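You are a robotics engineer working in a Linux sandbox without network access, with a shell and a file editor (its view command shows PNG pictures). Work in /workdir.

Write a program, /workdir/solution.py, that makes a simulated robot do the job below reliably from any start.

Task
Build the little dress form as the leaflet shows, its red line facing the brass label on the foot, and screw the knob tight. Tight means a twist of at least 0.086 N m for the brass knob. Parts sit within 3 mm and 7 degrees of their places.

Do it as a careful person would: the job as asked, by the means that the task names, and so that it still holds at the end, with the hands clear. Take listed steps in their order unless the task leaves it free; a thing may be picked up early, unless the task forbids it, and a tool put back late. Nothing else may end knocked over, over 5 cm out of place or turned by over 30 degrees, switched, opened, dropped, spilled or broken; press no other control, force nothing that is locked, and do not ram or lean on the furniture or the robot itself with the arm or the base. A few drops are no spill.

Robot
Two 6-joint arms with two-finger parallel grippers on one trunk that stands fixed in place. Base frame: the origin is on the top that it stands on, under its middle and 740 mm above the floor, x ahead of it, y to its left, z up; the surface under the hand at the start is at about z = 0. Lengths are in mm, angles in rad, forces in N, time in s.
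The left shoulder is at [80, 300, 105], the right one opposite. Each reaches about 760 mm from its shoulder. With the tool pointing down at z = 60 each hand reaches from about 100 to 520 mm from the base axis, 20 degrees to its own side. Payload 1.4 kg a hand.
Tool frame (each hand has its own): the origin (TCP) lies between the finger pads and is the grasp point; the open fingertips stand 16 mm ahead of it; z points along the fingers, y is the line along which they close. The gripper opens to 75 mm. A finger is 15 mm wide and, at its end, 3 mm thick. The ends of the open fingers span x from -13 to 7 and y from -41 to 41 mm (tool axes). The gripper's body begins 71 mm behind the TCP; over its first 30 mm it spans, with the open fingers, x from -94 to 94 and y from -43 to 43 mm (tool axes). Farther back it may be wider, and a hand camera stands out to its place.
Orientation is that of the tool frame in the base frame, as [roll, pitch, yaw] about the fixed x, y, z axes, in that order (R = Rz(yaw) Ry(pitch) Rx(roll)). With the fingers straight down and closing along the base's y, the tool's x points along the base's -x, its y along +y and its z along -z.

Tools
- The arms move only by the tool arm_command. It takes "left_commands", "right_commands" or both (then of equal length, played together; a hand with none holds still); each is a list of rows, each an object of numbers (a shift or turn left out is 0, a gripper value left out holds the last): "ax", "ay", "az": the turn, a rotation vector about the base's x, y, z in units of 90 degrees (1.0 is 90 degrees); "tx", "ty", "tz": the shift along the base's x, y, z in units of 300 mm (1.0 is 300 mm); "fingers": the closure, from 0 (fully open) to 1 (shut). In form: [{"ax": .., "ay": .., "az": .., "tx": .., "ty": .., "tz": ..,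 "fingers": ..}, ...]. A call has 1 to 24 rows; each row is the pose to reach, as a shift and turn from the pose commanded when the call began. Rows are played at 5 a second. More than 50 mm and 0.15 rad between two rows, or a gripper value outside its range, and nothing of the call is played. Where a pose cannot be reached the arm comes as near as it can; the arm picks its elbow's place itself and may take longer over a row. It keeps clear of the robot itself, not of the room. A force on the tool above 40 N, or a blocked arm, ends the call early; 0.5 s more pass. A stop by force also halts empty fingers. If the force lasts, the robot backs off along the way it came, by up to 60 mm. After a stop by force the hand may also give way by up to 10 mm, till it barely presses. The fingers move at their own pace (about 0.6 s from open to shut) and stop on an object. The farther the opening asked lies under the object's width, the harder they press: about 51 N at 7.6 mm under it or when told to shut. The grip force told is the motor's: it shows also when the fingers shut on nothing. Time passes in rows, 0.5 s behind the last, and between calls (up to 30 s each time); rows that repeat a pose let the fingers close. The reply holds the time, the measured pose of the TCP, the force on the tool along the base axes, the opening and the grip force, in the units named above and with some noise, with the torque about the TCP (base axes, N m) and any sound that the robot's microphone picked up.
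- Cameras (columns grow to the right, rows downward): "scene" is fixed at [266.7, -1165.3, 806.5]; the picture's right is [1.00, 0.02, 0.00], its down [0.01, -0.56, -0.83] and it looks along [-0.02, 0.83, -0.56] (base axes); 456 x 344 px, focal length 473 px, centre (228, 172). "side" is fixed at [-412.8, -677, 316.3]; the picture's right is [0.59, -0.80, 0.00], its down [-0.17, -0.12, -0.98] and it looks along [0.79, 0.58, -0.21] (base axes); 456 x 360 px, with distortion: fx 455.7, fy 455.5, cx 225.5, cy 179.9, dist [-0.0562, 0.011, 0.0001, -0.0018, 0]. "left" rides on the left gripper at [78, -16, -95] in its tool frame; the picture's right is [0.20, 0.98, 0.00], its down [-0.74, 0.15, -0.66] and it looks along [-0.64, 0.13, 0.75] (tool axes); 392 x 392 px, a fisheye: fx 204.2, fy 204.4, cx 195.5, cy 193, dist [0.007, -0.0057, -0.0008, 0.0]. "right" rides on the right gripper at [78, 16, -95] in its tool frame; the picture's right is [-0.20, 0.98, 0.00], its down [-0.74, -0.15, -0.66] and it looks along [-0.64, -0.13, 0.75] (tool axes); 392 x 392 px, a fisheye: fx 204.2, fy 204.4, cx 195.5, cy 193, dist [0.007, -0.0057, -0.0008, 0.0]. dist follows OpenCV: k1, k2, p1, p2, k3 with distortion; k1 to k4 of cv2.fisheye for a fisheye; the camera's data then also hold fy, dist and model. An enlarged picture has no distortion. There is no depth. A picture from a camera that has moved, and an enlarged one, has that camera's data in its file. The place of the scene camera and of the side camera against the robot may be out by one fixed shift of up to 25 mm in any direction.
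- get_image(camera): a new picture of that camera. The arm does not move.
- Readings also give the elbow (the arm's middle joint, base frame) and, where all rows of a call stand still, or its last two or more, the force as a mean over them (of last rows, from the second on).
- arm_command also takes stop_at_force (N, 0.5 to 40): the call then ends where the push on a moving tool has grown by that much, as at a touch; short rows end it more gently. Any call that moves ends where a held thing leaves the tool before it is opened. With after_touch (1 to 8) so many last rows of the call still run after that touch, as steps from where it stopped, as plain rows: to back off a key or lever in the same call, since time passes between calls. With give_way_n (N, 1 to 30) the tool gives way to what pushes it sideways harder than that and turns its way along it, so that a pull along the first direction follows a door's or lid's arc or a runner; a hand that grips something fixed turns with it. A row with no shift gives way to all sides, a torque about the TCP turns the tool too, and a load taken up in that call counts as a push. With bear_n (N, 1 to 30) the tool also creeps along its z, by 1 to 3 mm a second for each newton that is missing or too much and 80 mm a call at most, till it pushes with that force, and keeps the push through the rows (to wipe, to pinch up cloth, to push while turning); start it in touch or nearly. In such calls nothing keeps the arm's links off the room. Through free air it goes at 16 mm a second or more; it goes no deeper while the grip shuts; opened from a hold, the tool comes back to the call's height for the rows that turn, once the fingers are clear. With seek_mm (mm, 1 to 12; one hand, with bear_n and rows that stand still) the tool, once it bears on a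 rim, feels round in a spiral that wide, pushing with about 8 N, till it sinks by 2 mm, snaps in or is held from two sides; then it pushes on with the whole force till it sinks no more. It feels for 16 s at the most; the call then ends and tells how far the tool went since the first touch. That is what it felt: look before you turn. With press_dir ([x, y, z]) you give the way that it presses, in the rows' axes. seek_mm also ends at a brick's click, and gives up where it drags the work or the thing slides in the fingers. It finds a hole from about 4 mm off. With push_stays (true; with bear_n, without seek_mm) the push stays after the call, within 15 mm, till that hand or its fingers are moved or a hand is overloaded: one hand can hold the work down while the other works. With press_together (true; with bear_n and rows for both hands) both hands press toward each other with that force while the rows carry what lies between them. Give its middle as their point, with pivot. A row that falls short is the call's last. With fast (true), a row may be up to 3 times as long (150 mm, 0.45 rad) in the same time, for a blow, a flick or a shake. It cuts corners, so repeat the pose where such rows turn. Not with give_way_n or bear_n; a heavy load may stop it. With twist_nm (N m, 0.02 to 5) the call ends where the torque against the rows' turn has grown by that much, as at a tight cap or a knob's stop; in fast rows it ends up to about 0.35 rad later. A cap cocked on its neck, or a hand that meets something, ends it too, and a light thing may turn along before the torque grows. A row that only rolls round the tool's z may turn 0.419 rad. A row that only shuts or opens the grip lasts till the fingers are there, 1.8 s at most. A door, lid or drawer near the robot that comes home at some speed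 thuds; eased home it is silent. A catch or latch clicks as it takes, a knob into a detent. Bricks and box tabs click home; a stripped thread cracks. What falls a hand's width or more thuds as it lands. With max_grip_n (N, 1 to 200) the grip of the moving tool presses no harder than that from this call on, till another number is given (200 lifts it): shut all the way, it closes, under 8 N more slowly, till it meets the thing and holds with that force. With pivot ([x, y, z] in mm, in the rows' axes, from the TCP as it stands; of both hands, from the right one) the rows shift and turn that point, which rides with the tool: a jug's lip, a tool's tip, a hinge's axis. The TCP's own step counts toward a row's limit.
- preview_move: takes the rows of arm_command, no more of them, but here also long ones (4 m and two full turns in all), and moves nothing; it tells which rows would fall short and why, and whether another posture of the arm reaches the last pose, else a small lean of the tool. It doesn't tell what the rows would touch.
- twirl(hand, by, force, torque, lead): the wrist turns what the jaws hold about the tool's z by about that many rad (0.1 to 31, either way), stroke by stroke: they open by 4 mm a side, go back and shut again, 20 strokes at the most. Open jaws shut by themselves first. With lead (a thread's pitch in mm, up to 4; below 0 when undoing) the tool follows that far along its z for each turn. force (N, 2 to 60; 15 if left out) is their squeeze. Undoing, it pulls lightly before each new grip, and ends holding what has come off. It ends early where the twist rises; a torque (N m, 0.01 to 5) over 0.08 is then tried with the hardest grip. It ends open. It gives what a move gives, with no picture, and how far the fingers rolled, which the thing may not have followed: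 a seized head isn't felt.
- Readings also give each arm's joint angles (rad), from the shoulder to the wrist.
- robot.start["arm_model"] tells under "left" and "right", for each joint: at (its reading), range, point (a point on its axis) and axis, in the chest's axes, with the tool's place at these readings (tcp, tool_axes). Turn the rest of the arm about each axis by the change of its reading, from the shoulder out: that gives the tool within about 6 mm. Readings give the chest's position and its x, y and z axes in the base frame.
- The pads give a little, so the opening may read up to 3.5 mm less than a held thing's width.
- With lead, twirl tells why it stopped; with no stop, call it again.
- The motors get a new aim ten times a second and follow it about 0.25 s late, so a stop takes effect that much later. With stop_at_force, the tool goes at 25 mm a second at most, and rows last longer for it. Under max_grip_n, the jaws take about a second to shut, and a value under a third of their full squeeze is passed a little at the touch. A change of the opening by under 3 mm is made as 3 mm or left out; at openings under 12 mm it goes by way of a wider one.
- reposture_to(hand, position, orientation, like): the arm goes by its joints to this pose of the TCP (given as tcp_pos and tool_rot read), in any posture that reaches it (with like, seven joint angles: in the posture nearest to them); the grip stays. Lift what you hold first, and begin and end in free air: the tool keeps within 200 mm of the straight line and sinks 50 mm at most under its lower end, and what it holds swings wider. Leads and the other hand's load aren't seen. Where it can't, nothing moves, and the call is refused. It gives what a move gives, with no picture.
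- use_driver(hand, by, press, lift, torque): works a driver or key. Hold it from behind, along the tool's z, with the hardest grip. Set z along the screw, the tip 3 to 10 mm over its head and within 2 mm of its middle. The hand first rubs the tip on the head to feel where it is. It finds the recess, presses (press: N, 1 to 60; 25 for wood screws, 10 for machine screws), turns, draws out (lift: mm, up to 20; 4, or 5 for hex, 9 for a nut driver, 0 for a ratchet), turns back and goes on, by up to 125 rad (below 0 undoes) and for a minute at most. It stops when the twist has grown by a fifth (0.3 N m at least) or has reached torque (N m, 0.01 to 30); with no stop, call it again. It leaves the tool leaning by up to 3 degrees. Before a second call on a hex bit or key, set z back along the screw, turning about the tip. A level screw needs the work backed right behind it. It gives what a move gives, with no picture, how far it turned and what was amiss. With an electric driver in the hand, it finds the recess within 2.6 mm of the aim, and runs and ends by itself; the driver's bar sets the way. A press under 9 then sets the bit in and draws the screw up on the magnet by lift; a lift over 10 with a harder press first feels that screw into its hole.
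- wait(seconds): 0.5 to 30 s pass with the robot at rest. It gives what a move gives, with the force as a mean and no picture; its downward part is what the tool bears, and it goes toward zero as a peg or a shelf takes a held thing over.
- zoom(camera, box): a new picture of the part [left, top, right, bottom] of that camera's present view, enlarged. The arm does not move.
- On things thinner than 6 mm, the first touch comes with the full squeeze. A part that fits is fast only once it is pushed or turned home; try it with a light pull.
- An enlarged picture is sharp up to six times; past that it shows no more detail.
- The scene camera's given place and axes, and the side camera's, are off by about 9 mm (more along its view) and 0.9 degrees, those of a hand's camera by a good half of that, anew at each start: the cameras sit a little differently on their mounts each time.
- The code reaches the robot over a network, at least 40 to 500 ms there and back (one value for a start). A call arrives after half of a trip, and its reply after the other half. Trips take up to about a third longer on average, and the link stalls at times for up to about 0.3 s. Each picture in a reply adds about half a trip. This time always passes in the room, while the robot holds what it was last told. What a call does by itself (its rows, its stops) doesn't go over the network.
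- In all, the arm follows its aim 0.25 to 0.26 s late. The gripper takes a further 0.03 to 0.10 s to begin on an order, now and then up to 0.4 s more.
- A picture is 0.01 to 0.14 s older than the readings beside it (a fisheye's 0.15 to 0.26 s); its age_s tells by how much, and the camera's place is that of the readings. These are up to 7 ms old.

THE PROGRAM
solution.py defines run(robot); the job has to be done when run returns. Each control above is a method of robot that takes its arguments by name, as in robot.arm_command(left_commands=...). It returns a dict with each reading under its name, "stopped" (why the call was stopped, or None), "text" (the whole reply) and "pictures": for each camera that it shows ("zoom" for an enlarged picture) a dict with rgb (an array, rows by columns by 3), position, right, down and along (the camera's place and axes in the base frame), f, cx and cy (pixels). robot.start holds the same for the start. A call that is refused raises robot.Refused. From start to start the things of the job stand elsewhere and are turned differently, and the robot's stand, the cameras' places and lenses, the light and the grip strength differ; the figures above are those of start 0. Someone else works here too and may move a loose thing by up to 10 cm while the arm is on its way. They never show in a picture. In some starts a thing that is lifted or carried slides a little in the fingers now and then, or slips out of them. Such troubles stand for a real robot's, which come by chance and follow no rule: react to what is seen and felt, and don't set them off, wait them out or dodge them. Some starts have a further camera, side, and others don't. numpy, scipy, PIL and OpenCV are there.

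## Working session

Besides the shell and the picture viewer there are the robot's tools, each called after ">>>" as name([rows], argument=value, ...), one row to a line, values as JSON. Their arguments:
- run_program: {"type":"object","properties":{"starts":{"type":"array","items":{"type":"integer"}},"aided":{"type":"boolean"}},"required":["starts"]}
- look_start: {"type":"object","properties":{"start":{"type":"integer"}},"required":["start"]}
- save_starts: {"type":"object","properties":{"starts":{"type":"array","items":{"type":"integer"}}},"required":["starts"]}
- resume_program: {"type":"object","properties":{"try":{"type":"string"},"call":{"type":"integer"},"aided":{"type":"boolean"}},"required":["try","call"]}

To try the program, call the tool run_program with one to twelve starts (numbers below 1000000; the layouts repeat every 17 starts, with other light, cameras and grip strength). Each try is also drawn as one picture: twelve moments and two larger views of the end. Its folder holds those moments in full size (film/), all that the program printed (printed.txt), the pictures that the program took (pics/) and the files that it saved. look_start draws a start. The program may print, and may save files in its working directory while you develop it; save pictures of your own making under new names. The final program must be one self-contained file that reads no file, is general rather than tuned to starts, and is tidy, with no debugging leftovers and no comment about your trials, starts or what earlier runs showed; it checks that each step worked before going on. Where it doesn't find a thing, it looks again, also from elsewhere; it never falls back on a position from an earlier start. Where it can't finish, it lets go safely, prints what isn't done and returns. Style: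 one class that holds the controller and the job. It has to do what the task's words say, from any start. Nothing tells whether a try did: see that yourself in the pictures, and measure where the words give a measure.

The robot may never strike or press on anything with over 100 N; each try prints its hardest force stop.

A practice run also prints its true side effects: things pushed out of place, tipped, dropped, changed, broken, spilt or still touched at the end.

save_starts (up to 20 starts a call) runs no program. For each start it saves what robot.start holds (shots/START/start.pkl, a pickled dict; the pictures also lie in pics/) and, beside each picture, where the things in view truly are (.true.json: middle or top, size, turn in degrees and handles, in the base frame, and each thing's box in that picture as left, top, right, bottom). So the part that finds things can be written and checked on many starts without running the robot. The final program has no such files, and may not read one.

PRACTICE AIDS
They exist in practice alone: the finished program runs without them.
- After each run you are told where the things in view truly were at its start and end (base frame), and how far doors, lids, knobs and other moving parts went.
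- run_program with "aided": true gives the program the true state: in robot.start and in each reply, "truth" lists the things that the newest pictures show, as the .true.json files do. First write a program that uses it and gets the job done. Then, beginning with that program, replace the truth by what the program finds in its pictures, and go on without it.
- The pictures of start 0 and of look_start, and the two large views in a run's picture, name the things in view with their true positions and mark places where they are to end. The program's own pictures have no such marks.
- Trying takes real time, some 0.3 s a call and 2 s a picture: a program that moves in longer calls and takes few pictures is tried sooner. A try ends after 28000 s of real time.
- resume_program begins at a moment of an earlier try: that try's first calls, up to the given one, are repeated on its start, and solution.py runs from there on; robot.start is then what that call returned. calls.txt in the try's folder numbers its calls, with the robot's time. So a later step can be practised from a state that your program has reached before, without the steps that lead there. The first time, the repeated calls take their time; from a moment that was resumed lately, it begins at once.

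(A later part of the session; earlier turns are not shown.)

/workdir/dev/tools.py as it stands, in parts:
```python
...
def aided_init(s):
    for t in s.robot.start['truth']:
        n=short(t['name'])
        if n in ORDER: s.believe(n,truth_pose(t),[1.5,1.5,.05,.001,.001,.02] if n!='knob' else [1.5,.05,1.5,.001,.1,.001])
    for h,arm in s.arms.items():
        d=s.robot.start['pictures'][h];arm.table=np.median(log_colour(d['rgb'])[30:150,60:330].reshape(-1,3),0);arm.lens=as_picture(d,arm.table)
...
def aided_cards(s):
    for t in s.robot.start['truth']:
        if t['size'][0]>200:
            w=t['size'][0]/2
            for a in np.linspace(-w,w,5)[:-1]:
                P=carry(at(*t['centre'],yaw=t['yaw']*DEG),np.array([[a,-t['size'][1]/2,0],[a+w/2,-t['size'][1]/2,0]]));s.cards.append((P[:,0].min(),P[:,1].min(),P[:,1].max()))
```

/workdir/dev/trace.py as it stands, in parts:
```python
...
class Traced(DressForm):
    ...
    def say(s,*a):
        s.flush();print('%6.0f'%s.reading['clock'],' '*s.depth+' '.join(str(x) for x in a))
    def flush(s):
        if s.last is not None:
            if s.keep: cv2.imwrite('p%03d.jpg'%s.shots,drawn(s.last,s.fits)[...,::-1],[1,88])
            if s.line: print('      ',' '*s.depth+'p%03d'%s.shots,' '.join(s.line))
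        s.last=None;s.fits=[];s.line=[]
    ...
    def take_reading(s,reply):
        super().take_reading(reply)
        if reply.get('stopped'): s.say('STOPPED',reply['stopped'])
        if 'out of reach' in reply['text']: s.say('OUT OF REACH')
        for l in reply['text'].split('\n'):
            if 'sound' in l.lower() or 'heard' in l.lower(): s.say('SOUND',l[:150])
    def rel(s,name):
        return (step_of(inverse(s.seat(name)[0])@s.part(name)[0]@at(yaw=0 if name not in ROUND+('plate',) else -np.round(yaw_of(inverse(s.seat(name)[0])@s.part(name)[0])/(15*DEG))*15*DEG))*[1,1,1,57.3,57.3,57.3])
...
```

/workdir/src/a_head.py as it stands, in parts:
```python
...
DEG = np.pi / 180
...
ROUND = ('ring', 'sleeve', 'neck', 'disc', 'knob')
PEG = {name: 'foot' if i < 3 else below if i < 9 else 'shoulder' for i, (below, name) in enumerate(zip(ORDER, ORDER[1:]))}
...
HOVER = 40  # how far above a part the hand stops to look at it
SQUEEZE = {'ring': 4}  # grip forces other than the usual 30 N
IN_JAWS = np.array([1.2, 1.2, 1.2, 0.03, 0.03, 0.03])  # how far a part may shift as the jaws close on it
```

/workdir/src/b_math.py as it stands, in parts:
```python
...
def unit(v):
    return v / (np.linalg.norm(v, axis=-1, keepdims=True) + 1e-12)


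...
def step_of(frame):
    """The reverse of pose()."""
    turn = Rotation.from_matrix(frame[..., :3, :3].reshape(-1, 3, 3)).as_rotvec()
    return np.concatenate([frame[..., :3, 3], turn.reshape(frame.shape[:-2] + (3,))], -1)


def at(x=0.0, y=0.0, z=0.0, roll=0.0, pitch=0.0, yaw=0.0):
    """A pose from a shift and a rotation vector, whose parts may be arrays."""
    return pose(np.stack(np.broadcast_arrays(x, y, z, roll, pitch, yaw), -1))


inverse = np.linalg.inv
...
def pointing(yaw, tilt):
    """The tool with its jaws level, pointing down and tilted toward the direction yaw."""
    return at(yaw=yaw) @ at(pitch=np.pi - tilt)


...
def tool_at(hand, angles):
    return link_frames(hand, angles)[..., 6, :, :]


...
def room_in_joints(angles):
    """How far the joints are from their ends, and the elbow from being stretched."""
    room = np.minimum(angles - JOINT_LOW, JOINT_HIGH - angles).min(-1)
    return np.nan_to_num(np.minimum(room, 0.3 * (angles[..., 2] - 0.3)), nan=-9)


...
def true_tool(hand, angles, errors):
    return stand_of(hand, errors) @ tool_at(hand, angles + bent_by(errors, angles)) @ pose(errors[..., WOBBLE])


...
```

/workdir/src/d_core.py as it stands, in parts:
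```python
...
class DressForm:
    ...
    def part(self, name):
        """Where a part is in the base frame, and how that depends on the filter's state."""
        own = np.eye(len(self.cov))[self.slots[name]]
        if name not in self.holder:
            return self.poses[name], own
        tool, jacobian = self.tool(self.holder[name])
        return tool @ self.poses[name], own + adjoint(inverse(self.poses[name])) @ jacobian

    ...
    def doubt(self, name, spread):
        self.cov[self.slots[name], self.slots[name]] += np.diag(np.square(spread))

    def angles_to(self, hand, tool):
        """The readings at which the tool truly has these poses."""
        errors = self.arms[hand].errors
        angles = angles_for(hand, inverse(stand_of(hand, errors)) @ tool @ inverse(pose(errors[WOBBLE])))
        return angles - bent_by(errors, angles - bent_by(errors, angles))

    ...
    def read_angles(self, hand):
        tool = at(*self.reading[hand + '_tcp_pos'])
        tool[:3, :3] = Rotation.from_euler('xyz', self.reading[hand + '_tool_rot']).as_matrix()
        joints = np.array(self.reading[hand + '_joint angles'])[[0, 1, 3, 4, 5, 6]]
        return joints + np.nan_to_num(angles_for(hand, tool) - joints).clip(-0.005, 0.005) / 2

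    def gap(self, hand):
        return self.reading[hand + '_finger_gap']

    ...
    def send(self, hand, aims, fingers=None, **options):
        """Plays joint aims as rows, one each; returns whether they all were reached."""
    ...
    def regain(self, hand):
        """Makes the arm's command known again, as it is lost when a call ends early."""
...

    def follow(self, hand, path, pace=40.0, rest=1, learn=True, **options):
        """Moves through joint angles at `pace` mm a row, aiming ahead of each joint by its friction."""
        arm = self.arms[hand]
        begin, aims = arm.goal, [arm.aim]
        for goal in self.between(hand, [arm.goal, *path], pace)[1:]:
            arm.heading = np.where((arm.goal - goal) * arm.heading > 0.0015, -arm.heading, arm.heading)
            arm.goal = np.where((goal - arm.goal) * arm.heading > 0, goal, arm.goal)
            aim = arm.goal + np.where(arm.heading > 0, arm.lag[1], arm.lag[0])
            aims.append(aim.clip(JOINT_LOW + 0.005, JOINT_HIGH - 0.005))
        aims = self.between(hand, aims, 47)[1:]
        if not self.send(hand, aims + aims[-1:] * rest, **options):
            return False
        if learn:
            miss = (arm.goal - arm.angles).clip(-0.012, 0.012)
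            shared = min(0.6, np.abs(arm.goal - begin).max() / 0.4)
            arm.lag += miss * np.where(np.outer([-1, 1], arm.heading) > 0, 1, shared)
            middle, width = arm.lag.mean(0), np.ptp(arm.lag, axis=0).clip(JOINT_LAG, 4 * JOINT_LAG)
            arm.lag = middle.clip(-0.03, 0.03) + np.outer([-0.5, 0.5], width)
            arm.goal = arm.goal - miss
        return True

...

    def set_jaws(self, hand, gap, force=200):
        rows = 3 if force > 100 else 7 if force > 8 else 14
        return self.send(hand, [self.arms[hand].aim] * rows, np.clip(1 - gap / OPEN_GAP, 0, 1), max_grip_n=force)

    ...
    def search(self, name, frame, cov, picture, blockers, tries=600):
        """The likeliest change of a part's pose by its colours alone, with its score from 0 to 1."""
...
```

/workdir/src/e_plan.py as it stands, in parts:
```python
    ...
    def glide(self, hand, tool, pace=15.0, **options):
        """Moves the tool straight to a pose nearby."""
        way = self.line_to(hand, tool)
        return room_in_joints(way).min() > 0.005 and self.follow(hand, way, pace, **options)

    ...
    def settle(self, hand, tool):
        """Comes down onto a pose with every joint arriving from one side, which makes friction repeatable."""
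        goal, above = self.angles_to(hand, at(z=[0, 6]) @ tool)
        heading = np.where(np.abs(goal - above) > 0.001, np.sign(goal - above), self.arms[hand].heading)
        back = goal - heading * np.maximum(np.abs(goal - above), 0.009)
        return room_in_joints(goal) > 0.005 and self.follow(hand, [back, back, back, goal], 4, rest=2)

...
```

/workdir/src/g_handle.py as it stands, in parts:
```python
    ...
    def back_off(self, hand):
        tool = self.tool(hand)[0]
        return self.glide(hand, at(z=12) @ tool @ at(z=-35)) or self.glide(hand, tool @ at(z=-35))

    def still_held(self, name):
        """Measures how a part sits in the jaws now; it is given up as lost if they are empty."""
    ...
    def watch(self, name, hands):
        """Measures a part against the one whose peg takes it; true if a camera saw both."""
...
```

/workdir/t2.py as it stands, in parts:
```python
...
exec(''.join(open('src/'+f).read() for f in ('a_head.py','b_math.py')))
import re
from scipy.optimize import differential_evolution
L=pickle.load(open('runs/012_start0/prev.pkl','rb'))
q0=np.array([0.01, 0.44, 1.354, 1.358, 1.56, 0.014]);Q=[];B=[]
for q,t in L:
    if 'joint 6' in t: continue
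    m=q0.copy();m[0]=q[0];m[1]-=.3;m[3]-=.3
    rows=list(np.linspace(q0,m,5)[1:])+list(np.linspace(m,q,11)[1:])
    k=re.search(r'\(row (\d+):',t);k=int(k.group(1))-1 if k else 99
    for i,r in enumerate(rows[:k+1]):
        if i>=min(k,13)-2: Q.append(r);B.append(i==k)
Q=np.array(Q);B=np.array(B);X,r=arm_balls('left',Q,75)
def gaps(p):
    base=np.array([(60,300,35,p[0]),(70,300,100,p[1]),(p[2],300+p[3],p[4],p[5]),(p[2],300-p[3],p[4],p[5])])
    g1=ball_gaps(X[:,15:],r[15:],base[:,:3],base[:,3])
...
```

```bash
cd /workdir && cat src/g_handle.py dev/tools.py dev/trace.py dev/x4.py dev/x5.py dev/x6.py mk sh.py sim.py t3.py
```

```text
    # ------------------------------------------------------------ handling parts

    def hold(self, name, hand):
        """Notes that a part now rides with a tool."""
        (tool, of_tool), (part, of_part) = self.tool(hand), self.part(name)
        frame = inverse(tool) @ part
        self.believe(name, frame, IN_JAWS, of_part - adjoint(inverse(frame)) @ of_tool)
        self.holder[name] = hand

    def let_go(self, name):
        frame, jacobian = self.part(name)
        self.believe(name, frame, np.zeros(6), jacobian)
        hand = self.holder.pop(name)
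        self.set_jaws(hand, opening(self.gap(hand)))

    def lose(self, name):
        """Forgets where a part is, but for a hint where to look first."""
        self.hints[name] = self.part(name)[0][:3, 3]
        if name in self.holder:
            self.set_jaws(self.holder.pop(name), OPEN_GAP)
        del self.poses[name]

    def back_off(self, hand):
        tool = self.tool(hand)[0]
        return self.glide(hand, at(z=12) @ tool @ at(z=-35)) or self.glide(hand, tool @ at(z=-35))

    def still_held(self, name):
        """Measures how a part sits in the jaws now; it is given up as lost if they are empty."""
        hand = self.holder[name]
        if self.gap(hand) > 2:
            for scale in (0.5, 2, 6):
                self.doubt(name, scale * IN_JAWS)
                if self.look_at(hand, [name], self.corners(name, 4 * scale + 2))[0]:
                    return True
        self.lose(name)
        return False

    def pick(self, name, plan):
        hand = plan.hand

        def grip(height):
            return at(z=height) @ self.poses[name] @ plan.grip

        self.park(self.other(hand))
        self.set_jaws(hand, opening(plan.width))
        if not self.travel(hand, self.angles_to(hand, grip(HOVER))) or not self.confirm(hand, name):
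            return False
        if not (self.glide(hand, grip(HOVER - 10)) and self.glide(hand, grip(7), rest=2)
                and self.look_at(hand, [name])[0] and self.glide(hand, grip(0), 4)):
            self.back_off(hand)
            return False
        self.set_jaws(hand, 0, SQUEEZE.get(name, 30))
        if not (-14 if name == 'ring' else -6) < self.gap(hand) - plan.width < 3:
            self.set_jaws(hand, opening(plan.width))
            self.doubt(name, [3, 3, 0, 0, 0, 0.1])
            self.back_off(hand)
            return False
        self.hold(name, hand)
        self.glide(hand, at(z=HOVER) @ self.tool(hand)[0])
        return self.still_held(name)

    def set_down(self, name, place):
        hand = self.holder[name]

        def tool(height):
            return at(z=height) @ place @ inverse(self.poses[name])

        if not self.travel(hand, self.angles_to(hand, tool(HOVER))) or not self.still_held(name):
            return False
        if not (self.glide(hand, tool(7), rest=2) and self.glide(hand, tool(0.5), 4, learn=False)):
            return False
        self.let_go(name)
        self.believe(name, place, on_table(place, 2, 0.04))
        self.back_off(hand)
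        return True

    # ------------------------------------------------------------ building

    def watch_from_aside(self, hand, target):
        """Brings the other hand's camera to where it sees a point at right angles to this hand's."""
        watcher = self.other(hand)
        own = unit((self.tool(hand, True)[0][:3, 3] - target)[:2])
        goal = self.viewpoint(watcher, target, np.array([5, 15, 28]) * DEG, [135, 170, 215, 280],
                              lambda toward: 1.5 * np.abs(toward[:, :2] @ [own[1], -own[0]]))
        return [hand, watcher] if goal is not None and self.travel(watcher, goal) else [hand]

    def watch(self, name, hands):
        """Measures a part against the one whose peg takes it; true if a camera saw both."""
        peg = PEG[name]
        self.doubt(peg, [0.1, 0.1, 0.02, 0.001, 0.001, 0.002] * np.array(0.2 if peg == 'foot' else 1))
        tip = self.poses[peg] @ at(z=PEG_TIP[peg])
        around = carry(tip, np.array([[0, 0, -30.0]])) if peg in ('foot', 'shoulder') else self.corners(peg)
        points = np.vstack([self.corners(name), around])
        return any([all(self.look_at(hand, [name, peg], points)) for hand in hands])

    def align(self, name, turn, hands):
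        """Steers a held part until it hangs just over its peg."""
        for attempt in range(9):
            self.doubt(name, 0.05 * IN_JAWS)
            if not self.watch(name, hands):
                self.doubt(PEG[name], [1.5, 1.5, 0.5, 0.01, 0.01, 0.03])
                if not self.still_held(name):
                    return False
                continue
            seat, tip = self.seat(name)
            goal = seat @ at(z=tip + 1.5, yaw=turn)
            miss = step_of(inverse(goal) @ self.part(name)[0])
            off = np.hypot(*miss[:2]) + 4 * np.hypot(*miss[3:5]) + (name not in ROUND) * 8 * abs(miss[5])
            if abs(miss[2]) < 1.2 and off < 0.3 + 0.05 * attempt:
                return True
            self.settle(hands[0], goal @ inverse(self.poses[name]))
        return False

    def lower(self, name, turn, hands):
        """Slides an aligned part down its peg; false if it does not go on."""
        hand = hands[0]
        seat, tip = self.seat(name)

        def sink_to(height):
            tool = self.tool(hand)[0]
            drop = height - (inverse(seat) @ self.part(name)[0])[2, 3]
            self.glide(hand, at(*drop * seat[:3, 2]) @ tool, 3, learn=False)

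        sink_to(tip - 4)
        self.doubt(name, 0.4 * IN_JAWS)
        self.doubt(PEG[name], [0.4, 0.4, 0.1, 0.004, 0.004, 0.005])
        self.watch(name, hands)
        seat = self.seat(name)[0]
        if (inverse(seat) @ self.part(name)[0])[2, 3] > tip - 1.5:
            return False
        for height in np.linspace(tip - 4, 0.8, int(tip / 15) + 2)[1:]:
            self.glide(hand, seat @ at(z=height, yaw=turn) @ inverse(self.poses[name]), 4, learn=False)
            if (inverse(seat) @ self.part(name)[0])[2, 3] > height + 3:
                break
        return True

    def seated(self, name, hands):
        """Whether a part that was let go lies on the one below it."""
        peg = PEG[name]
        seat, of_peg = self.seat(name)[0], self.part(peg)[1]
        resting = seat @ at(yaw=yaw_of(inverse(seat) @ self.poses[name]))
        shared = adjoint(inverse(resting) @ self.poses[peg]) @ of_peg
        self.believe(name, resting, [0.5, 0.5, 2.5, 0.03, 0.03, 0.03], shared)
        if not any([self.look_at(hand, [name, peg], self.corners(name, 12))[0] for hand in hands]):
            return False
        miss = step_of(inverse(self.seat(name)[0]) @ self.poses[name])
        return np.hypot(*miss[:2]) < 2 and abs(miss[2]) < 1.5 and np.hypot(*miss[3:5]) < 2.5 * DEG

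    def put_on(self, name):
        """Carries a held part to the stack and sets it on its peg."""
        hand = self.holder[name]
        seat, tip = self.seat(name)
        turns = self.spins(name, seat)
        tools = seat @ at(yaw=turns) @ inverse(self.poses[name])
        scores = self.rate(hand, tools, [0, tip + 12], opening(self.gap(hand)), near=self.built[-2:] + [PEG[name]])
        turn = turns[scores.argmax()]
        if not self.travel(hand, self.angles_to(hand, at(z=tip + 12) @ tools[scores.argmax()])):
            return False
        if not self.still_held(name):
            return False
        hands = self.watch_from_aside(hand, carry(seat, np.array([[0, 0, tip]]))[0])
        for _ in range(4):
            if not self.align(name, turn, hands):
                return False
            if self.lower(name, turn, hands):
                break
            self.glide(hand, at(z=10) @ self.tool(hand)[0], 4, learn=False)
        else:
            return False
        self.let_go(name)
        done = self.seated(name, hands)
        self.back_off(hand)
        return done

import pickle
np.set_printoptions(precision=2, suppress=True, linewidth=200)
LONG={'iron foot':'foot','felt ring':'ring','turned sleeve':'sleeve','oval plate':'plate','neck disc':'disc','brass knob':'knob'}
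def short(n): return LONG.get(n,n.split()[0])
def truth_pose(t):
    T=at(*t['centre'],yaw=t['yaw']*DEG)
    if t['name']=='brass knob': return T@at(yaw=-90*DEG)@at(roll=90*DEG)@at(z=-14)
    T[2,3]=0;return T
def save(name,rgb): cv2.imwrite(name+'.png',rgb[...,::-1])
def drawn(pic,fits,scale=2):
    im=cv2.resize(pic.rgb,None,fx=scale,fy=scale,interpolation=cv2.INTER_CUBIC)
    for f in fits:
        if f is None: continue
        for u,w in zip(f.edges.pixel,f.trust):
            cv2.circle(im,tuple(np.round(((u+.5)*scale-.5)*16).astype(int).tolist()),14,(0,255,0) if w>.4 else (255,0,255),-1,cv2.LINE_AA,4)
    return im
def aided_init(s):
    for t in s.robot.start['truth']:
        n=short(t['name'])
        if n in ORDER: s.believe(n,truth_pose(t),[1.5,1.5,.05,.001,.001,.02] if n!='knob' else [1.5,.05,1.5,.001,.1,.001])
    for h,arm in s.arms.items():
        d=s.robot.start['pictures'][h];arm.table=np.median(log_colour(d['rgb'])[30:150,60:330].reshape(-1,3),0);arm.lens=as_picture(d,arm.table)
def look_all(s,h,tag=None):
    pic=s.picture(h);F=[];out=[]
    for n in sorted(s.poses,key=lambda n:np.linalg.norm(s.in_view(n,h)[0][:3,3])/max(x.radius for x in s.shapes[n])):
        s.fit=None;r=s.measure(n,h,pic)
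        if r is not None: F.append(s.fit);out.append('%s%s %.2f'%('' if r else '!',n,s.fit.quality if s.fit else -1))
    if tag: save(tag,drawn(pic,F));print(tag,' '.join(out))
    return pic
def goto(s,h,T,**k):
    q=s.angles_to(h,T)
    if room_in_joints(q)<.02: print('unreachable',h,T[:3,3],q);return False
    return s.follow(h,[q],**k)
def line(s,h,T,**k):
    q=s.line_to(h,T)
    if room_in_joints(q).min()<.02: print('unreachable line',h,T[:3,3],q[-1]);return False
    return s.follow(h,q,**k)
def calib(s):
    for h in SIDES:
        s.regain(h);g=SIDES[h];look_all(s,h)
        for i,(p,yaw,tilt) in enumerate([((330,300,230),0,25),((350,150,220),-50,30),((350,380,220),40,30),((300,120,200),-20,15),((380,280,200),-80,45),((300,330,250),0,30)]):
            goto(s,h,at(p[0],p[1]*g,p[2])@pointing(yaw*DEG*g,tilt*DEG));look_all(s,h)
def box(s,n,pad=6):
    P=np.vstack([x.points for x in s.shapes[n]]);lo,hi=P.min(0)-pad,P.max(0)+pad
    return carry(s.part(n)[0],np.array([[x,y,z] for x in(lo[0],hi[0]) for y in(lo[1],hi[1]) for z in(lo[2],hi[2])]))
def hold(s,h,n,spread=(1,1,1,.02,.02,.03)):
    tool,jt=s.tool(h);part,jp=s.part(n);rel=inverse(tool)@part
    s.believe(n,rel,spread,jp-adjoint(inverse(rel))@jt);s.holder[n]=h
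def letgo(s,n,spread=(1,1,1,.01,.01,.03)):
    part,jp=s.part(n);s.believe(n,part,spread,jp);del s.holder[n]
def aided_cards(s):
    for t in s.robot.start['truth']:
        if t['size'][0]>200:
            w=t['size'][0]/2
            for a in np.linspace(-w,w,5)[:-1]:
                P=carry(at(*t['centre'],yaw=t['yaw']*DEG),np.array([[a,-t['size'][1]/2,0],[a+w/2,-t['size'][1]/2,0]]));s.cards.append((P[:,0].min(),P[:,1].min(),P[:,1].max()))

import time
class Traced(DressForm):
    depth=0;shots=0;keep=True;fits=[];last=None;line=[]
    def say(s,*a):
        s.flush();print('%6.0f'%s.reading['clock'],' '*s.depth+' '.join(str(x) for x in a))
    def flush(s):
        if s.last is not None:
            if s.keep: cv2.imwrite('p%03d.jpg'%s.shots,drawn(s.last,s.fits)[...,::-1],[1,88])
            if s.line: print('      ',' '*s.depth+'p%03d'%s.shots,' '.join(s.line))
        s.last=None;s.fits=[];s.line=[]
    def picture(s,hand,points=None):
        s.flush();s.shots+=1;s.last=super().picture(hand,points);s.line=[hand[0]];return s.last
    def match(s,*a):
        f=super().match(*a);s.tried.append(f);return f
    tried=[]
    def measure(s,name,hand,picture,least=0.55):
        s.tried=[];r=super().measure(name,hand,picture,least)
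        f=max([f for f in s.tried if f],key=lambda f:f.quality,default=None)
        if f: s.fits.append(f);s.line.append('%s%s %.2f'%({True:'',False:'!',None:'?'}[r],name[:4],f.quality))
        return r
    def take_reading(s,reply):
        super().take_reading(reply)
        if reply.get('stopped'): s.say('STOPPED',reply['stopped'])
        if 'out of reach' in reply['text']: s.say('OUT OF REACH')
        for l in reply['text'].split('\n'):
            if 'sound' in l.lower() or 'heard' in l.lower(): s.say('SOUND',l[:150])
    def rel(s,name):
        return (step_of(inverse(s.seat(name)[0])@s.part(name)[0]@at(yaw=0 if name not in ROUND+('plate',) else -np.round(yaw_of(inverse(s.seat(name)[0])@s.part(name)[0])/(15*DEG))*15*DEG))*[1,1,1,57.3,57.3,57.3])
    def watch(s,name,hands):
        r=super().watch(name,hands);s.say('watch',r,s.rel(name),'F',s.reading[hands[0]+'_contact_force']);return r
    def seated(s,name,hands):
        s.say('before',s.rel(name));r=super().seated(name,hands);s.say('seated',r,s.rel(name));return r
    def set_jaws(s,hand,gap,force=200):
        r=super().set_jaws(hand,gap,force)
        if gap==0: s.say('gap',s.gap(hand),s.reading[hand+'_finger_force'])
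        return r
    def plan(s,name):
        p=super().plan(name)
        s.say('plan',name,s.poses[name][:3,3],p and '%s tilt %d w %.0f score %.2f'%(p.hand,180-tilt_of(p.grip)/DEG,p.width,p.score),p and p.place is not None and p.place[:2,3]);return p
def traced(name,always):
    f=getattr(DressForm,name)
    def g(s,*a,**k):
        if always: s.say(name,*[x for x in a if isinstance(x,str)]);s.depth+=1
        r=f(s,*a,**k)
        if always: s.depth-=1
        if r is False or (r is None and name in('viewpoint','route')): s.say(name,'FAILED',*[x for x in a if isinstance(x,str)])
        return r
    setattr(Traced,name,g)
for n in 'pick set_down put_on lose locate survey screw'.split():
    if hasattr(DressForm,n): traced(n,True)
for n in 'travel glide settle align lower still_held viewpoint route confirm'.split():
    if hasattr(DressForm,n): traced(n,False)

class Aided(Traced):
    def confirm(s,hand,name):
        pic=s.picture(hand);seen={n:s.measure(n,hand,pic) for n in sorted(s.poses,key=lambda n:n!=name)}
        if seen[name]: return True
        s.lose(name);return False
    def locate(s,name):
        for cam in ('scene','left','right'):
            for t in s.robot.get_image(camera=cam)['truth']:
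                if short(t['name'])==name:
                    s.say('truth',t);T=truth_pose(t);s.believe(name,T,on_table(T,1.5,.02));return t['tilt']<5 or name=='knob'
def build(s,names):
    for n in names:
        for _ in range(6):
            if n not in s.poses and not s.locate(n): return False
            p=s.plan(n)
            if p is None: return False
            if not s.pick(n,p): continue
            if p.place is not None: s.set_down(n,p.place)
            elif s.put_on(n): s.built.append(n);break
            if n in s.holder: return False
        else: return False
    return True
def run(robot):
    s=Aided(robot);aided_init(s);aided_cards(s);calib(s)
    ok=build(s,ORDER[1:-1]);s.say('built',s.built)
    for h in SIDES: s.park(h)
    pickle.dump({k:v for k,v in s.__dict__.items() if k not in('robot','reading','last','fits','tried')},open('state.pkl','wb'))

def run(robot):
    s=Traced(robot);aided_init(s);aided_cards(s);calib(s);s.keep=False
    h='left';arm=s.arms[h];s.park('right');log=[]
    T=s.poses['foot']@at(z=110);T=at(*T[:3,3])@pointing(-15*DEG,33*DEG)
    s.travel(h,s.angles_to(h,at(z=12)@T));rng=np.random.default_rng(1)
    for back_by,pace,dwell,rest in ((.009,4,3,2),(.02,4,3,2),(.02,1.5,3,2),(.02,12,3,2)):
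        print('back',back_by,'pace',pace)
        for i in range(7):
            goal,above=s.angles_to(h,at(z=[0,6])@T)
            heading=np.where(np.abs(goal-above)>0.001,np.sign(goal-above),arm.heading)
            back=goal-heading*np.maximum(np.abs(goal-above),back_by)
            s.follow(h,[back]*dwell+[goal],pace,rest=rest)
            a=arm.angles.copy();s.look_at(h,['foot']);s.line=[]
            print((inverse(T)@s.tool(h)[0])[:3,3],'lag',(arm.aim-a)*1e3,'true lag',(arm.aim-angles_for(h,tool_at(h,a)@pose(arm.errors[WOBBLE])))*1e3,heading)
    p=s.plan('ring');h=p.hand
    s.set_jaws(h,75);G=s.poses['ring']@p.grip;s.travel(h,s.angles_to(h,at(z=40)@G));s.glide(h,at(z=7)@G);s.look_at(h,['ring']);s.glide(h,s.poses['ring']@p.grip,4)
    s.keep=True
    for g in (56,53,50,47):
        s.set_jaws(h,g);s.robot.wait(seconds=1);s.say(g,s.gap(h),s.reading[h+'_finger_force']);s.doubt('ring',on_table(np.eye(4),1,0));s.look_at(h,['ring']);log.append((g,s.gap(h),s.last,s.in_view('ring',h)[0],inverse(s.poses['ring'])@s.tool(h)[0]))
    s.flush();pickle.dump(log,open('ring.pkl','wb'))

def run(robot):
    s=Traced(robot);aided_init(s);aided_cards(s)
    np.set_printoptions(precision=1)
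    h='left';arm=s.arms[h];s.regain(h);log={}
    T=at(324,233,200)@pointing(-15*DEG,40*DEG)
    s.follow(h,[s.angles_to(h,T)]);g=arm.aim.copy();hd=np.array([1,1,1,-1,1,1]);b=g-hd*.06
    def rec(k):
        r=s.reading;log.setdefault(k,[]).append((arm.aim.copy(),s.read_angles(h),r[h+'_tcp_pos'],r[h+'_tool_rot'],r[h+'_contact_force']))
    def rep(q):
        tool=tool_at(h,q);arm.aim=q
        s.take_reading(robot.reposture_to(hand=h,position=tool[:3,3].tolist(),like=np.insert(q,2,0).tolist(),orientation=Rotation.from_matrix(tool[:3,:3]).as_euler('xyz').tolist()))
    for i in range(12): rep(b);rep(g);rec('reposture')
    print(s.reading['text'][:200])
    for i in range(12): s.send(h,[b,b]+list(np.linspace(b,g,5)[1:])+[g]*2,stop_at_force=35);rec('stopforce')
    rep(g)
    for i in range(12): s.send(h,[b,b]+list(np.linspace(b,g,5)[1:])+[g]*2);rec('plain')
    rep(b);rep(g)
    for i in range(25): rep(g+hd*.001*i);rec('inc')
    pickle.dump(log,open('log.pkl','wb'))
#!/bin/bash
cat src/[a-z]_*.py "$@" > solution.py
import sys,glob,cv2
from util import sheet
d=glob.glob('runs/%03d_*'%int(sys.argv[1]))[0]
ims=[cv2.imread('%s/p%03d.jpg'%(d,int(n)))[...,::-1] for n in sys.argv[2:]]
sheet(ims,min(3,len(ims)) if len(ims)!=4 else 2,'v/a.png',0.66 if len(ims)>2 else 1)
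import pickle,json,glob,sys,time
exec(''.join(open(f).read() for f in sorted(glob.glob('src/[a-z]_*.py'))));exec(open('dev/tools.py').read())
def truth(k):
    T={}
    for f in glob.glob(f'shots/{k}/pics/*.true.json'):
        for t in json.load(open(f))['things']: T[t['name']]=t
    return list(T.values())
def fake(k):
    st=pickle.load(open(f'shots/{k}/start.pkl','rb'));st['truth']=truth(k)
    s=DressForm(Record(start=st));aided_init(s);aided_cards(s)
    return s
from sim import *
for k in map(int,sys.argv[1:]):
    s=fake(k);t=time.time();out=[]
    for h in SIDES: s.arms[h].angles=s.arms[h].goal=PARKED
    for n in ORDER[1:]:
        o=n[:4]+':'
        for _ in range(3):
            p=s.plan(n)
            if p is None: o+='NONE';break
            o+='%s%d%s/%.1f'%(p.hand[0],round(180-tilt_of(p.grip)/DEG),'' if p.width==GRIP[n][2] else 'T',p.score)
            if p.place is None: break
            s.poses[n]=p.place;o+='>'
        s.poses[n]=s.seat(n)[0];s.built.append(n);out.append(o)
    print(k,'%.0fs'%(time.time()-t),' '.join(out),flush=True)
```

View /workdir/start0/pics/000_scene.png

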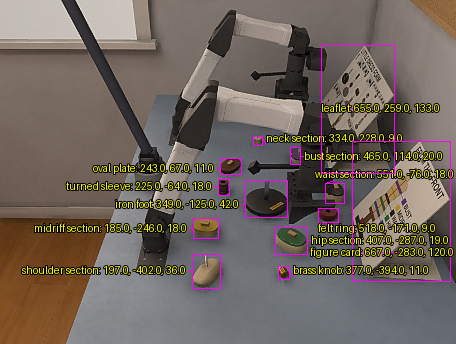

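View /workdir/v/maps0.png

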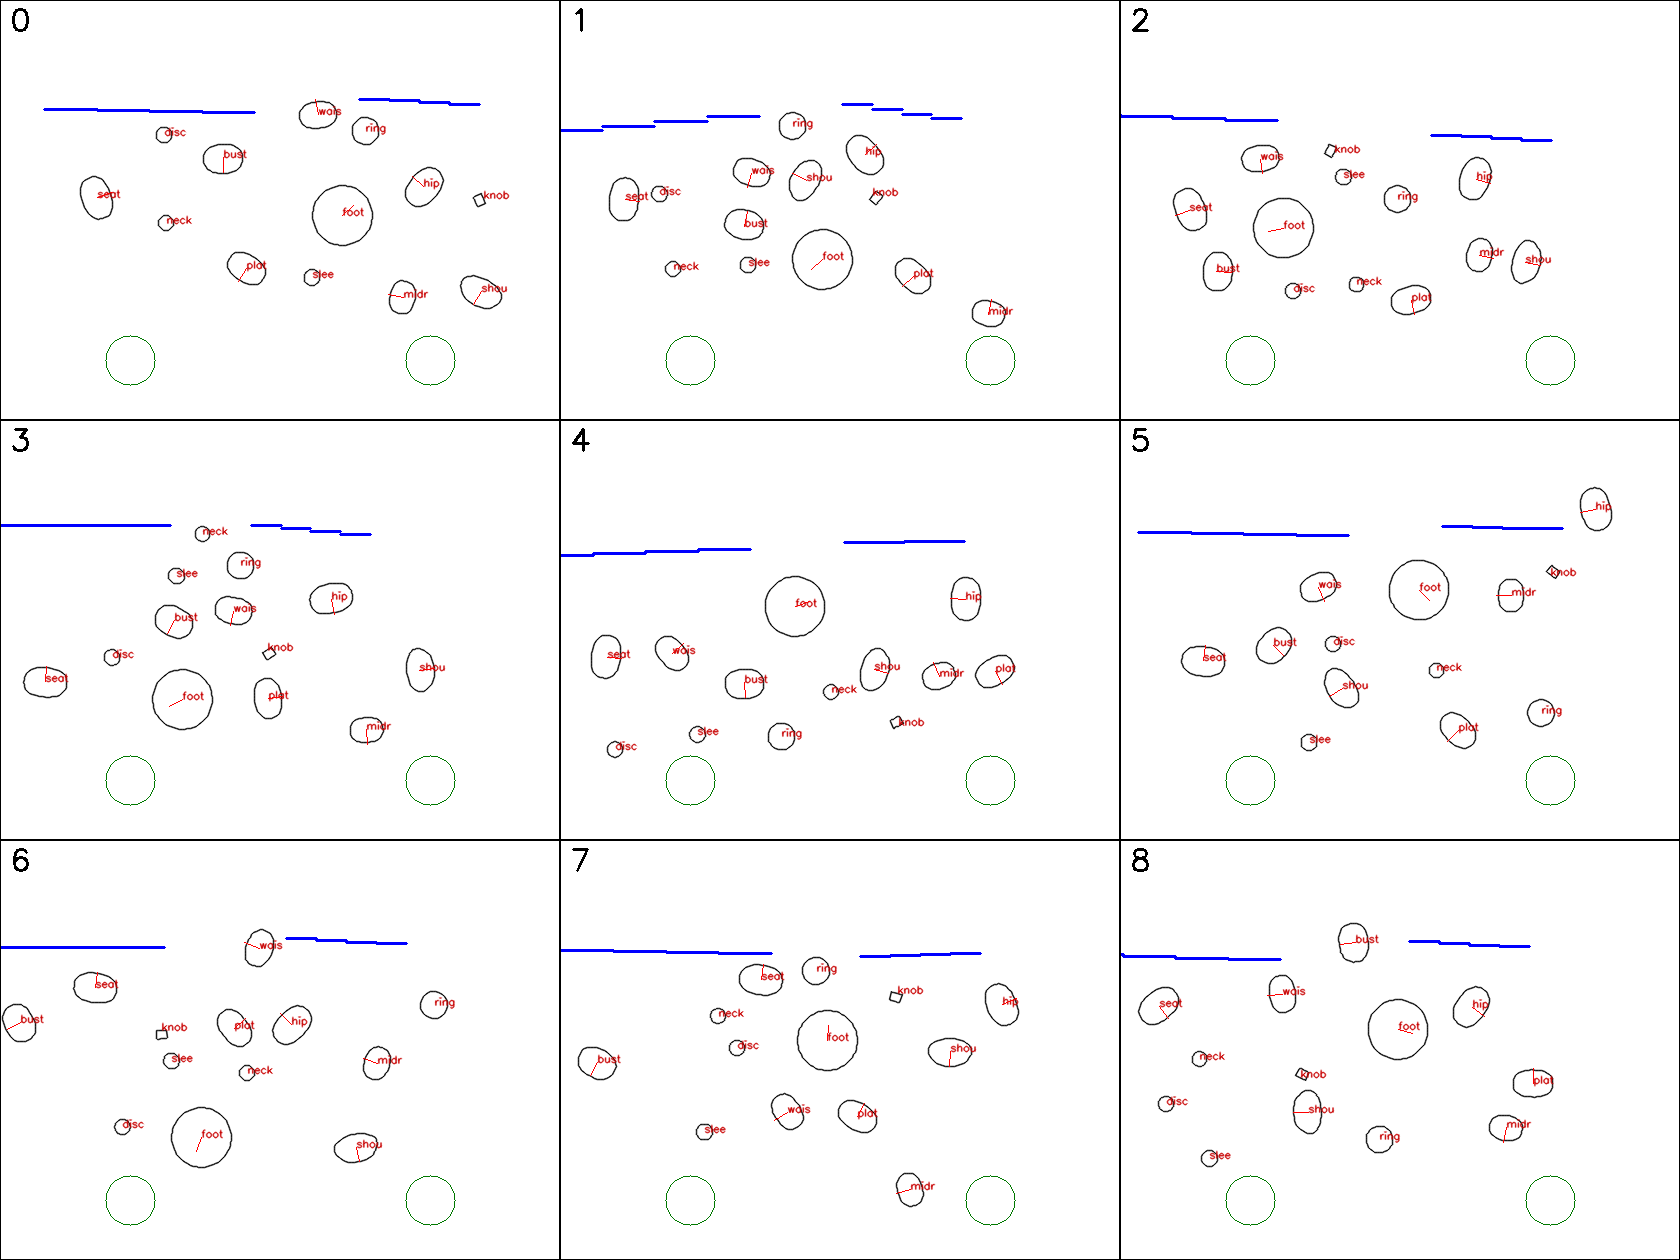

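```bash
cd /workdir && cat > dev/x7.py <<'EOF'

def run(robot):
    s=Traced(robot);aided_init(s);aided_cards(s)
    np.set_printoptions(precision=1)
    h='left';arm=s.arms[h];s.regain(h)
    T=at(324,233,200)@pointing(-15*DEG,40*DEG)
    s.follow(h,[s.angles_to(h,T)])
    def P(): return np.array(s.reading[h+'_tcp_pos'])
    for mode in ('bear','rows','rep'):
        print(mode)
        for i in range(7):
            s.settle(h,T);p=P();t=s.reading['clock'];q=s.read_angles(h)
            if mode=='bear':
                s.send(h,[arm.aim]*2,bear_n=2,press_dir=[0,0,-1])
                if i==0: print(s.reading['text'][:700])
            elif mode=='rows':
                s.glide(h,at(z=-6)@true_tool(h,arm.goal,arm.errors),3,learn=False)
            else:
                tool=at(z=-6)@tool_at(h,arm.aim)
                s.take_reading(robot.reposture_to(hand=h,position=tool[:3,3].tolist(),like=np.insert(arm.aim,2,0).tolist(),orientation=Rotation.from_matrix(tool[:3,:3]).as_euler('xyz').tolist()))
            d=P()-p;dq=(s.read_angles(h)-q)*1e3;dt=s.reading['clock']-t;p2=P()
            s.regain(h)
            print(p,d,dq,'%.1fs'%dt,'regain',P()-p2)
            s.glide(h,at(z=8)@T)
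EOF
./mk dev/tools.py dev/trace.py dev/x7.py
```

```text
(no output)
```

>>> run_program(starts=[2], aided=true)

```text
start 2: the program ran to its end; ended at 118 s after 86 calls; force stops 0; side effects: none; picture: runs/020_start2/film.png
truly, at the start (base frame, mm): iron foot middle [324.0, 233.0, 42.0], turned -167.0 degrees; felt ring middle [382.0, 5.0, 9.0], turned 169.0 degrees; turned sleeve middle [426.0, 113.0, 18.0], turned 175.0 degrees; oval plate middle [180.0, -22.0, 11.0], turned -76.0 degrees; seat section middle [360.0, 421.0, 18.0], turned -158.0 degrees; hip section middle [422.0, -152.0, 19.0], turned -18.0 degrees; waist section middle [462.0, 279.0, 18.0], turned -83.0 degrees; midriff section middle [270.0, -158.0, 18.0], turned -13.0 degrees; bust section middle [237.0, 367.0, 20.0], turned -4.0 degrees; shoulder section middle [256.0, -251.0, 36.0], turned -14.0 degrees; neck section middle [211.0, 87.0, 9.0], turned -103.0 degrees; neck disc middle [198.0, 214.0, 5.0], turned 35.0 degrees; brass knob middle [481.0, 144.0, 11.0], turned -117.0 degrees; figure card middle [595.0, -188.0, 120.0], turned -93.0 degrees; leaflet middle [643.0, 451.0, 133.0], turned -92.0 degrees
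truly, at the end (base frame, mm): iron foot middle [324.0, 233.0, 42.0], turned -167.0 degrees; felt ring middle [382.0, 5.0, 9.0], turned 169.0 degrees; turned sleeve middle [426.0, 113.0, 18.0], turned 175.0 degrees; oval plate middle [180.0, -22.0, 11.0], turned -76.0 degrees; seat section middle [360.0, 421.0, 18.0], turned -158.0 degrees; hip section middle [422.0, -152.0, 19.0], turned -18.0 degrees; waist section middle [462.0, 279.0, 18.0], turned -83.0 degrees; midriff section middle [270.0, -158.0, 18.0], turned -13.0 degrees; bust section middle [237.0, 367.0, 20.0], turned -4.0 degrees; shoulder section middle [256.0, -251.0, 36.0], turned -14.0 degrees; neck section middle [211.0, 87.0, 9.0], turned -103.0 degrees; neck disc middle [198.0, 214.0, 5.0], turned 35.0 degrees; brass knob middle [481.0, 144.0, 11.0], turned -117.0 degrees; figure card middle [595.0, -188.0, 120.0], turned -93.0 degrees; leaflet middle [643.0, 451.0, 133.0], turned -92.0 degrees
8, 121.7]
right_tool_rot: [3.129, -0.021, 3.138]
right_contact_force: [0.2, -0.2, -0.6]
right_mean force: [0.17, -0.08, -0.03]
right_wrist_torque: [0.02, -0.01, 0.02]
right_finger_gap: 75.0
right_finger_force: 0.1
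right_joint angles: [0.01, 0.452, 0.0, 1.286, 1.426, 1.559, 0.014]
right_elbow: [195.0, -299.1, 343.2]
left joints a
[325.4 230.1 203.3] [ 0.1 -0.2 -5.5] [  1.5   0.2  20.2 -14.4   0.3   0.3] 1.1s regain [0.8 1.  0.1]
[326.1 232.7 201.3] [-0.5  0.1 -4.6] [ -0.3  -3.4  18.7 -12.8  -0.7  -0.3] 1.1s regain [ 0.6 -1.  -0.1]
[325.7 232.5 202.2] [-0.4  0.1 -4.8] [  0.   -3.4  19.6 -13.8   0.   -0. ] 1.1s regain [ 0.5 -0.6  0.2]
[325.5 233.7 201.4] [-0.2  0.2 -5.1] [ -0.6  -3.7  20.2 -13.5   1.   -0.1] 1.1s regain [ 0.1 -0.4  0.2]
[325.1 233.5 202.2] [-0.4 -0.1 -4.8] [  0.9  -3.3  19.6 -13.3   1.1   0.7] 1.1s regain [ 0.3 -0.5  0.2]
[324.9 234.1 201.5] [-0.9  0.1 -4.9] [  0.3  -5.3  21.4 -12.6   0.2  -0.8] 1.1s regain [ 0.2 -1.   0.1]
[324.3 233.1 200.2] [-0.2 -0.1 -4.8] [ -0.   -2.4  18.9 -13.4  -0.5  -0. ] 1.1s regain [ 0.1 -1.   0. ]
rows
[325.5 233.5 203.2] [-0.5  0.3 -6.7] [ -0.4  -7.   30.7 -22.2  -1.3  -1.3] 1.4s regain [ 0.1 -0.2  0. ]
[325.9 232.8 200.5] [-0.4  0.2 -5.6] [  0.4  -7.1  27.5 -20.4  -1.   -1.2] 1.3s regain [ 0.2  0.7 -0.2]
[323.7 233.2 201. ] [ 0.3 -0.4 -6.2] [  1.4  -3.9  28.  -22.6  -0.3   0.3] 1.4s regain [0.3 1.4 0.1]
[325.7 233.1 202.7] [ 0.7 -0.1 -7.3] [  0.6  -2.   29.3 -25.9   1.6   1.2] 1.4s regain [ 0.5  1.3 -0.1]
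[326.2 233.1 201.3] [-0.4 -0.4 -6.1] [  1.4  -4.8  25.5 -18.2  -0.7   1.3] 1.4s regain [ 0.6  0.8 -0.5]
[324.2 232.2 202.2] [-0.1  0.  -6.3] [  0.7  -7.9  29.8 -22.9   1.1  -0.3] 1.4s regain [ 0.3  1.1 -0.1]
[323.8 232.6 200.2] [ 0.5 -0.6 -4.9] [  1.   -1.8  20.8 -17.9   0.3   0.4] 1.3s regain [0.5 1.1 0. ]
rep
[324.1 232.9 202.1] [ 0.4 -1.3 -6.1] [  5.6  -0.   23.1 -18.1   3.9   4.3] 0.9s regain [1.  0.3 0.3]
[326. 232. 202.] [-1.  1. -7.] [ -3.1  -5.1  29.  -16.5  -0.4   0.7] 0.9s regain [ 1.  -0.8  0.7]
[326.1 236.  201.5] [-0.2  0.2 -6.1] [ -0.5  -1.8  23.  -16.7  -0.6  -0.8] 0.9s regain [ 0.1 -0.9  0.4]
[325.6 233.  201.6] [-1.   0.1 -6.5] [  0.2  -4.   24.7 -13.7  -0.    0.5] 1.0s regain [1.  0.7 0.6]
[323.8 231.1 202.2] [-0.4  0.2 -7.2] [ -1.   -0.4  26.3 -16.9  -1.3   0.7] 1.0s regain [0.6 0.6 0.3]
[326.3 231.7 200.4] [-1.2  2.2 -6.1] [ -6.7  -8.4  26.4 -14.   -2.4  -5.4] 1.0s regain [ 0.6 -1.   0.5]
[324.7 233.1 202.4] [-0.7  1.1 -6.7] [ -3.4  -5.9  28.1 -17.7  -1.5  -2.7] 1.0s regain [ 0.4 -0.7  0.1]
```

```bash
cd /workdir && head -20 runs/020_start2/printed.txt; sed -n 1,12p runs/020_start2/calls.txt | cut -c1-300
```

```text
bear
clock: 6.7
left_tcp_pos: [325.5, 229.9, 197.8]
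left_tool_rot: [-3.138, 0.698, 2.874]
left_contact_force: [1.6, 0.0, 1.7]
left_mean force: [0.86, 0.33, 1.53]
left_wrist_torque: [0.03, 0.07, 0.04]
left_finger_gap: 75.0
left_finger_force: 0.1
left_joint angles: [0.253, -0.429, 0.0, 1.979, 0.894, 1.559, -0.01]
left_elbow: [-27.0, 321.9, 345.0]
right_tcp_pos: [397.8, -293.8, 121.7]
right_tool_rot: [3.129, -0.021, 3.138]
right_contact_force: [0.2, -0.2, -0.6]
right_mean force: [0.17, -0.08, -0.03]
right_wrist_torque: [0.02, -0.01, 0.02]
right_finger_gap: 75.0
right_finger_force: 0.1
right_joint angles: [0.01, 0.452, 0.0, 1.286, 1.426, 1.559, 0.014]
right_elbow: [195.0, -299.1, 343.2]
1 0.9 s reposture_to
2 3.2 s arm_command
3 5.6 s arm_command
4 6.7 s arm_command
5 7.6 s reposture_to
6 8.7 s arm_command
7 10.8 s arm_command
8 11.9 s arm_command
9 12.9 s reposture_to
10 14.0 s arm_command
11 16.1 s arm_command
12 17.2 s arm_command
```

```bash
cd /workdir && python - <<'EOF'
import re
def sub(path, old, new):
    t=open(path).read(); assert t.count(old)==1,(path,old,t.count(old)); open(path,'w').write(t.replace(old,new))
def method(path,name,new):
    t=open(path).read()
    m=re.search(r'    def %s\(.*?(?=\n    def |\n    @static|\n    # ---|\Z)'%name,t,re.S);assert m,name
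    open(path,'w').write(t[:m.start()]+new.strip('\n')+'\n'+t[m.end():])
open('ed.py','w').write('''import re
def sub(path, old, new):
    t=open(path).read(); assert t.count(old)==1,(path,old,t.count(old)); open(path,'w').write(t.replace(old,new))
def method(path,name,new):
    t=open(path).read()
    m=re.search(r'    def %s\\(.*?(?=\\n    def |\\n    @static|\\n    # ---|\\Z)'%name,t,re.S);assert m,name
    open(path,'w').write(t[:m.start()]+(new.strip('\\n')+'\\n' if new else '')+t[m.end()+(not new):])
A,B,C,D,E,F,G,H='src/a_head.py src/b_math.py src/c_shape.py src/d_core.py src/e_plan.py src/f_find.py src/g_handle.py src/h_job.py'.split()
''')
sub('src/d_core.py',"rest=1, learn=True, **options):","rest=1, learn=0.6, **options):")
sub('src/d_core.py',"arm.lag += miss * np.where","arm.lag += learn * miss * np.where")
sub('src/d_core.py',"    def set_jaws(self, hand, gap, force=200):",'''    def press(self, hand, direction, rows, force, **options):
        """Lets the tool creep straight on, about 3 mm a row, till it pushes with that force; returns how far it went."""
        arm, start = self.arms[hand], self.tool(hand)[0]
        ends = tool_at(hand, self.angles_to(hand, at(*np.outer(direction, [0, 10])) @ start))[:, :3, 3]
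        before = arm.angles
        if self.send(hand, [arm.aim] * rows, bear_n=force, press_dir=unit(ends[1] - ends[0]).tolist(), **options):
            arm.aim, arm.goal = arm.aim + arm.angles - before, arm.angles
        return (self.tool(hand)[0] - start)[:3, 3] @ direction

    def set_jaws(self, hand, gap, force=200):''')
method('src/e_plan.py','settle','''
    def settle(self, hand, tool, learn):
        """Comes down onto a pose with every joint arriving from one side, which makes friction repeatable."""
        goal, above = self.angles_to(hand, at(z=[0, 6]) @ tool)
        heading = np.where(np.abs(goal - above) > 0.001, np.sign(goal - above), self.arms[hand].heading)
        back = goal - heading * np.maximum(np.abs(goal - above), 0.009)
        return room_in_joints(goal) > 0.005 and self.follow(hand, [back, back, goal], 6, learn=learn)
''')
sub('src/a_head.py',"SQUEEZE = {'ring': 4}  # grip forces other than the usual 30 N\n","FELT_GAP = 48  # the felt ring would be squashed by a firm grip\n")
sub('src/g_handle.py',"""        self.set_jaws(hand, 0, SQUEEZE.get(name, 30))
        if not (-14 if name == 'ring' else -6) < self.gap(hand) - plan.width < 3:
""","""        self.set_jaws(hand, FELT_GAP if name == 'ring' else 0, 30)
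        if not -8 < self.gap(hand) - plan.width < 3:
""")
method('src/g_handle.py','align','''
    def align(self, name, turn, hands):
        """Steers a held part until it hangs just over its peg; every approach scatters, so it may take many."""
        def misplaced():
            miss = step_of(inverse(goal) @ self.part(name)[0])
            off = np.hypot(*miss[:2]) + 4 * np.hypot(*miss[3:5]) + (name not in ROUND) * 8 * abs(miss[5])
            return max(off, abs(miss[2]) / 3)

        for attempt in range(40):
            seat, tip = self.seat(name)
            goal, allowed = seat @ at(z=tip + 2.5, yaw=turn), 0.45 + 0.015 * attempt
            if attempt % 8 == 0 or misplaced() < allowed:
                self.doubt(name, 0.05 * IN_JAWS)
                if not self.watch(name, hands):
                    self.doubt(PEG[name], [1.5, 1.5, 0.5, 0.01, 0.01, 0.03])
                    if not (self.still_held(name) and self.watch(name, hands)):
                        return False
                goal = self.seat(name)[0] @ at(z=tip + 2.5, yaw=turn)
                if misplaced() < allowed + 0.1:
                    return True
            self.settle(hands[0], goal @ inverse(self.poses[name]), max(0.25, 1 / (attempt + 1)))
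        return False
''')
method('src/g_handle.py','lower','''
    def lower(self, name, turn, hands):
        """Slides an aligned part down its peg; false if it does not go on."""
        hand = hands[0]
        seat, tip = self.seat(name)

        def height():
            return (inverse(self.seat(name)[0]) @ self.part(name)[0])[2, 3]

        self.press(hand, -seat[:3, 2], 3, 2)
        self.doubt(name, 0.4 * IN_JAWS)
        self.doubt(PEG[name], [0.4, 0.4, 0.1, 0.004, 0.004, 0.005])
        self.watch(name, hands)
        if height() > tip - 2:
            return False
        while height() > 1 and self.press(hand, -seat[:3, 2], int(np.clip(height() / 3.2 + 1, 2, 6)), 3) > 1:
            pass
        return True
''')
sub('src/g_handle.py',"""        self.back_off(hand)
        return done""","""        self.back_off(hand)
        self.regain(hand)
        return done""")
sub('src/g_handle.py',"""            self.glide(hand, at(z=10) @ self.tool(hand)[0], 4, learn=False)
""","""            self.glide(hand, at(z=10) @ self.tool(hand)[0], 4, learn=0)
            self.regain(hand)
""")
sub('src/g_handle.py',"4, learn=False)","4, learn=0)")
sub('src/g_handle.py',"return self.glide(hand, at(z=12) @ tool @ at(z=-35)) or self.glide(hand, tool @ at(z=-35))","return any(self.glide(hand, at(z=lift) @ tool @ at(z=-35), learn=0) for lift in (12, 0))")
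sub('dev/trace.py',"        if gap==0:","        if force<100:")
sub('dev/trace.py',"    def plan(s,name):","""    def press(s,hand,*a,**k):
        r=super().press(hand,*a,**k);n=[n for n in s.holder if s.holder[n]==hand];s.say('press',a[1:],k or '','%.1f'%r,n and s.rel(n[0]),'F',s.reading[hand+'_contact_force']);return r
    def plan(s,name):""")
sub('dev/trace.py',"s.flush();print('%6.0f'","s.flush();log('%6.0f'")
sub('dev/trace.py',"if s.line: print(","if s.line: log(")
sub('dev/trace.py',"import time\n","import time\nLOG=open('log.txt','w',buffering=1)\ndef log(*a): print(*a,file=LOG)\n")
sub('dev/x4.py',"s.say('built',s.built)","s.say('built',s.built);print(s.built[-1])")
EOF
./mk dev/tools.py dev/trace.py dev/x4.py
```

```text
(no output)
```

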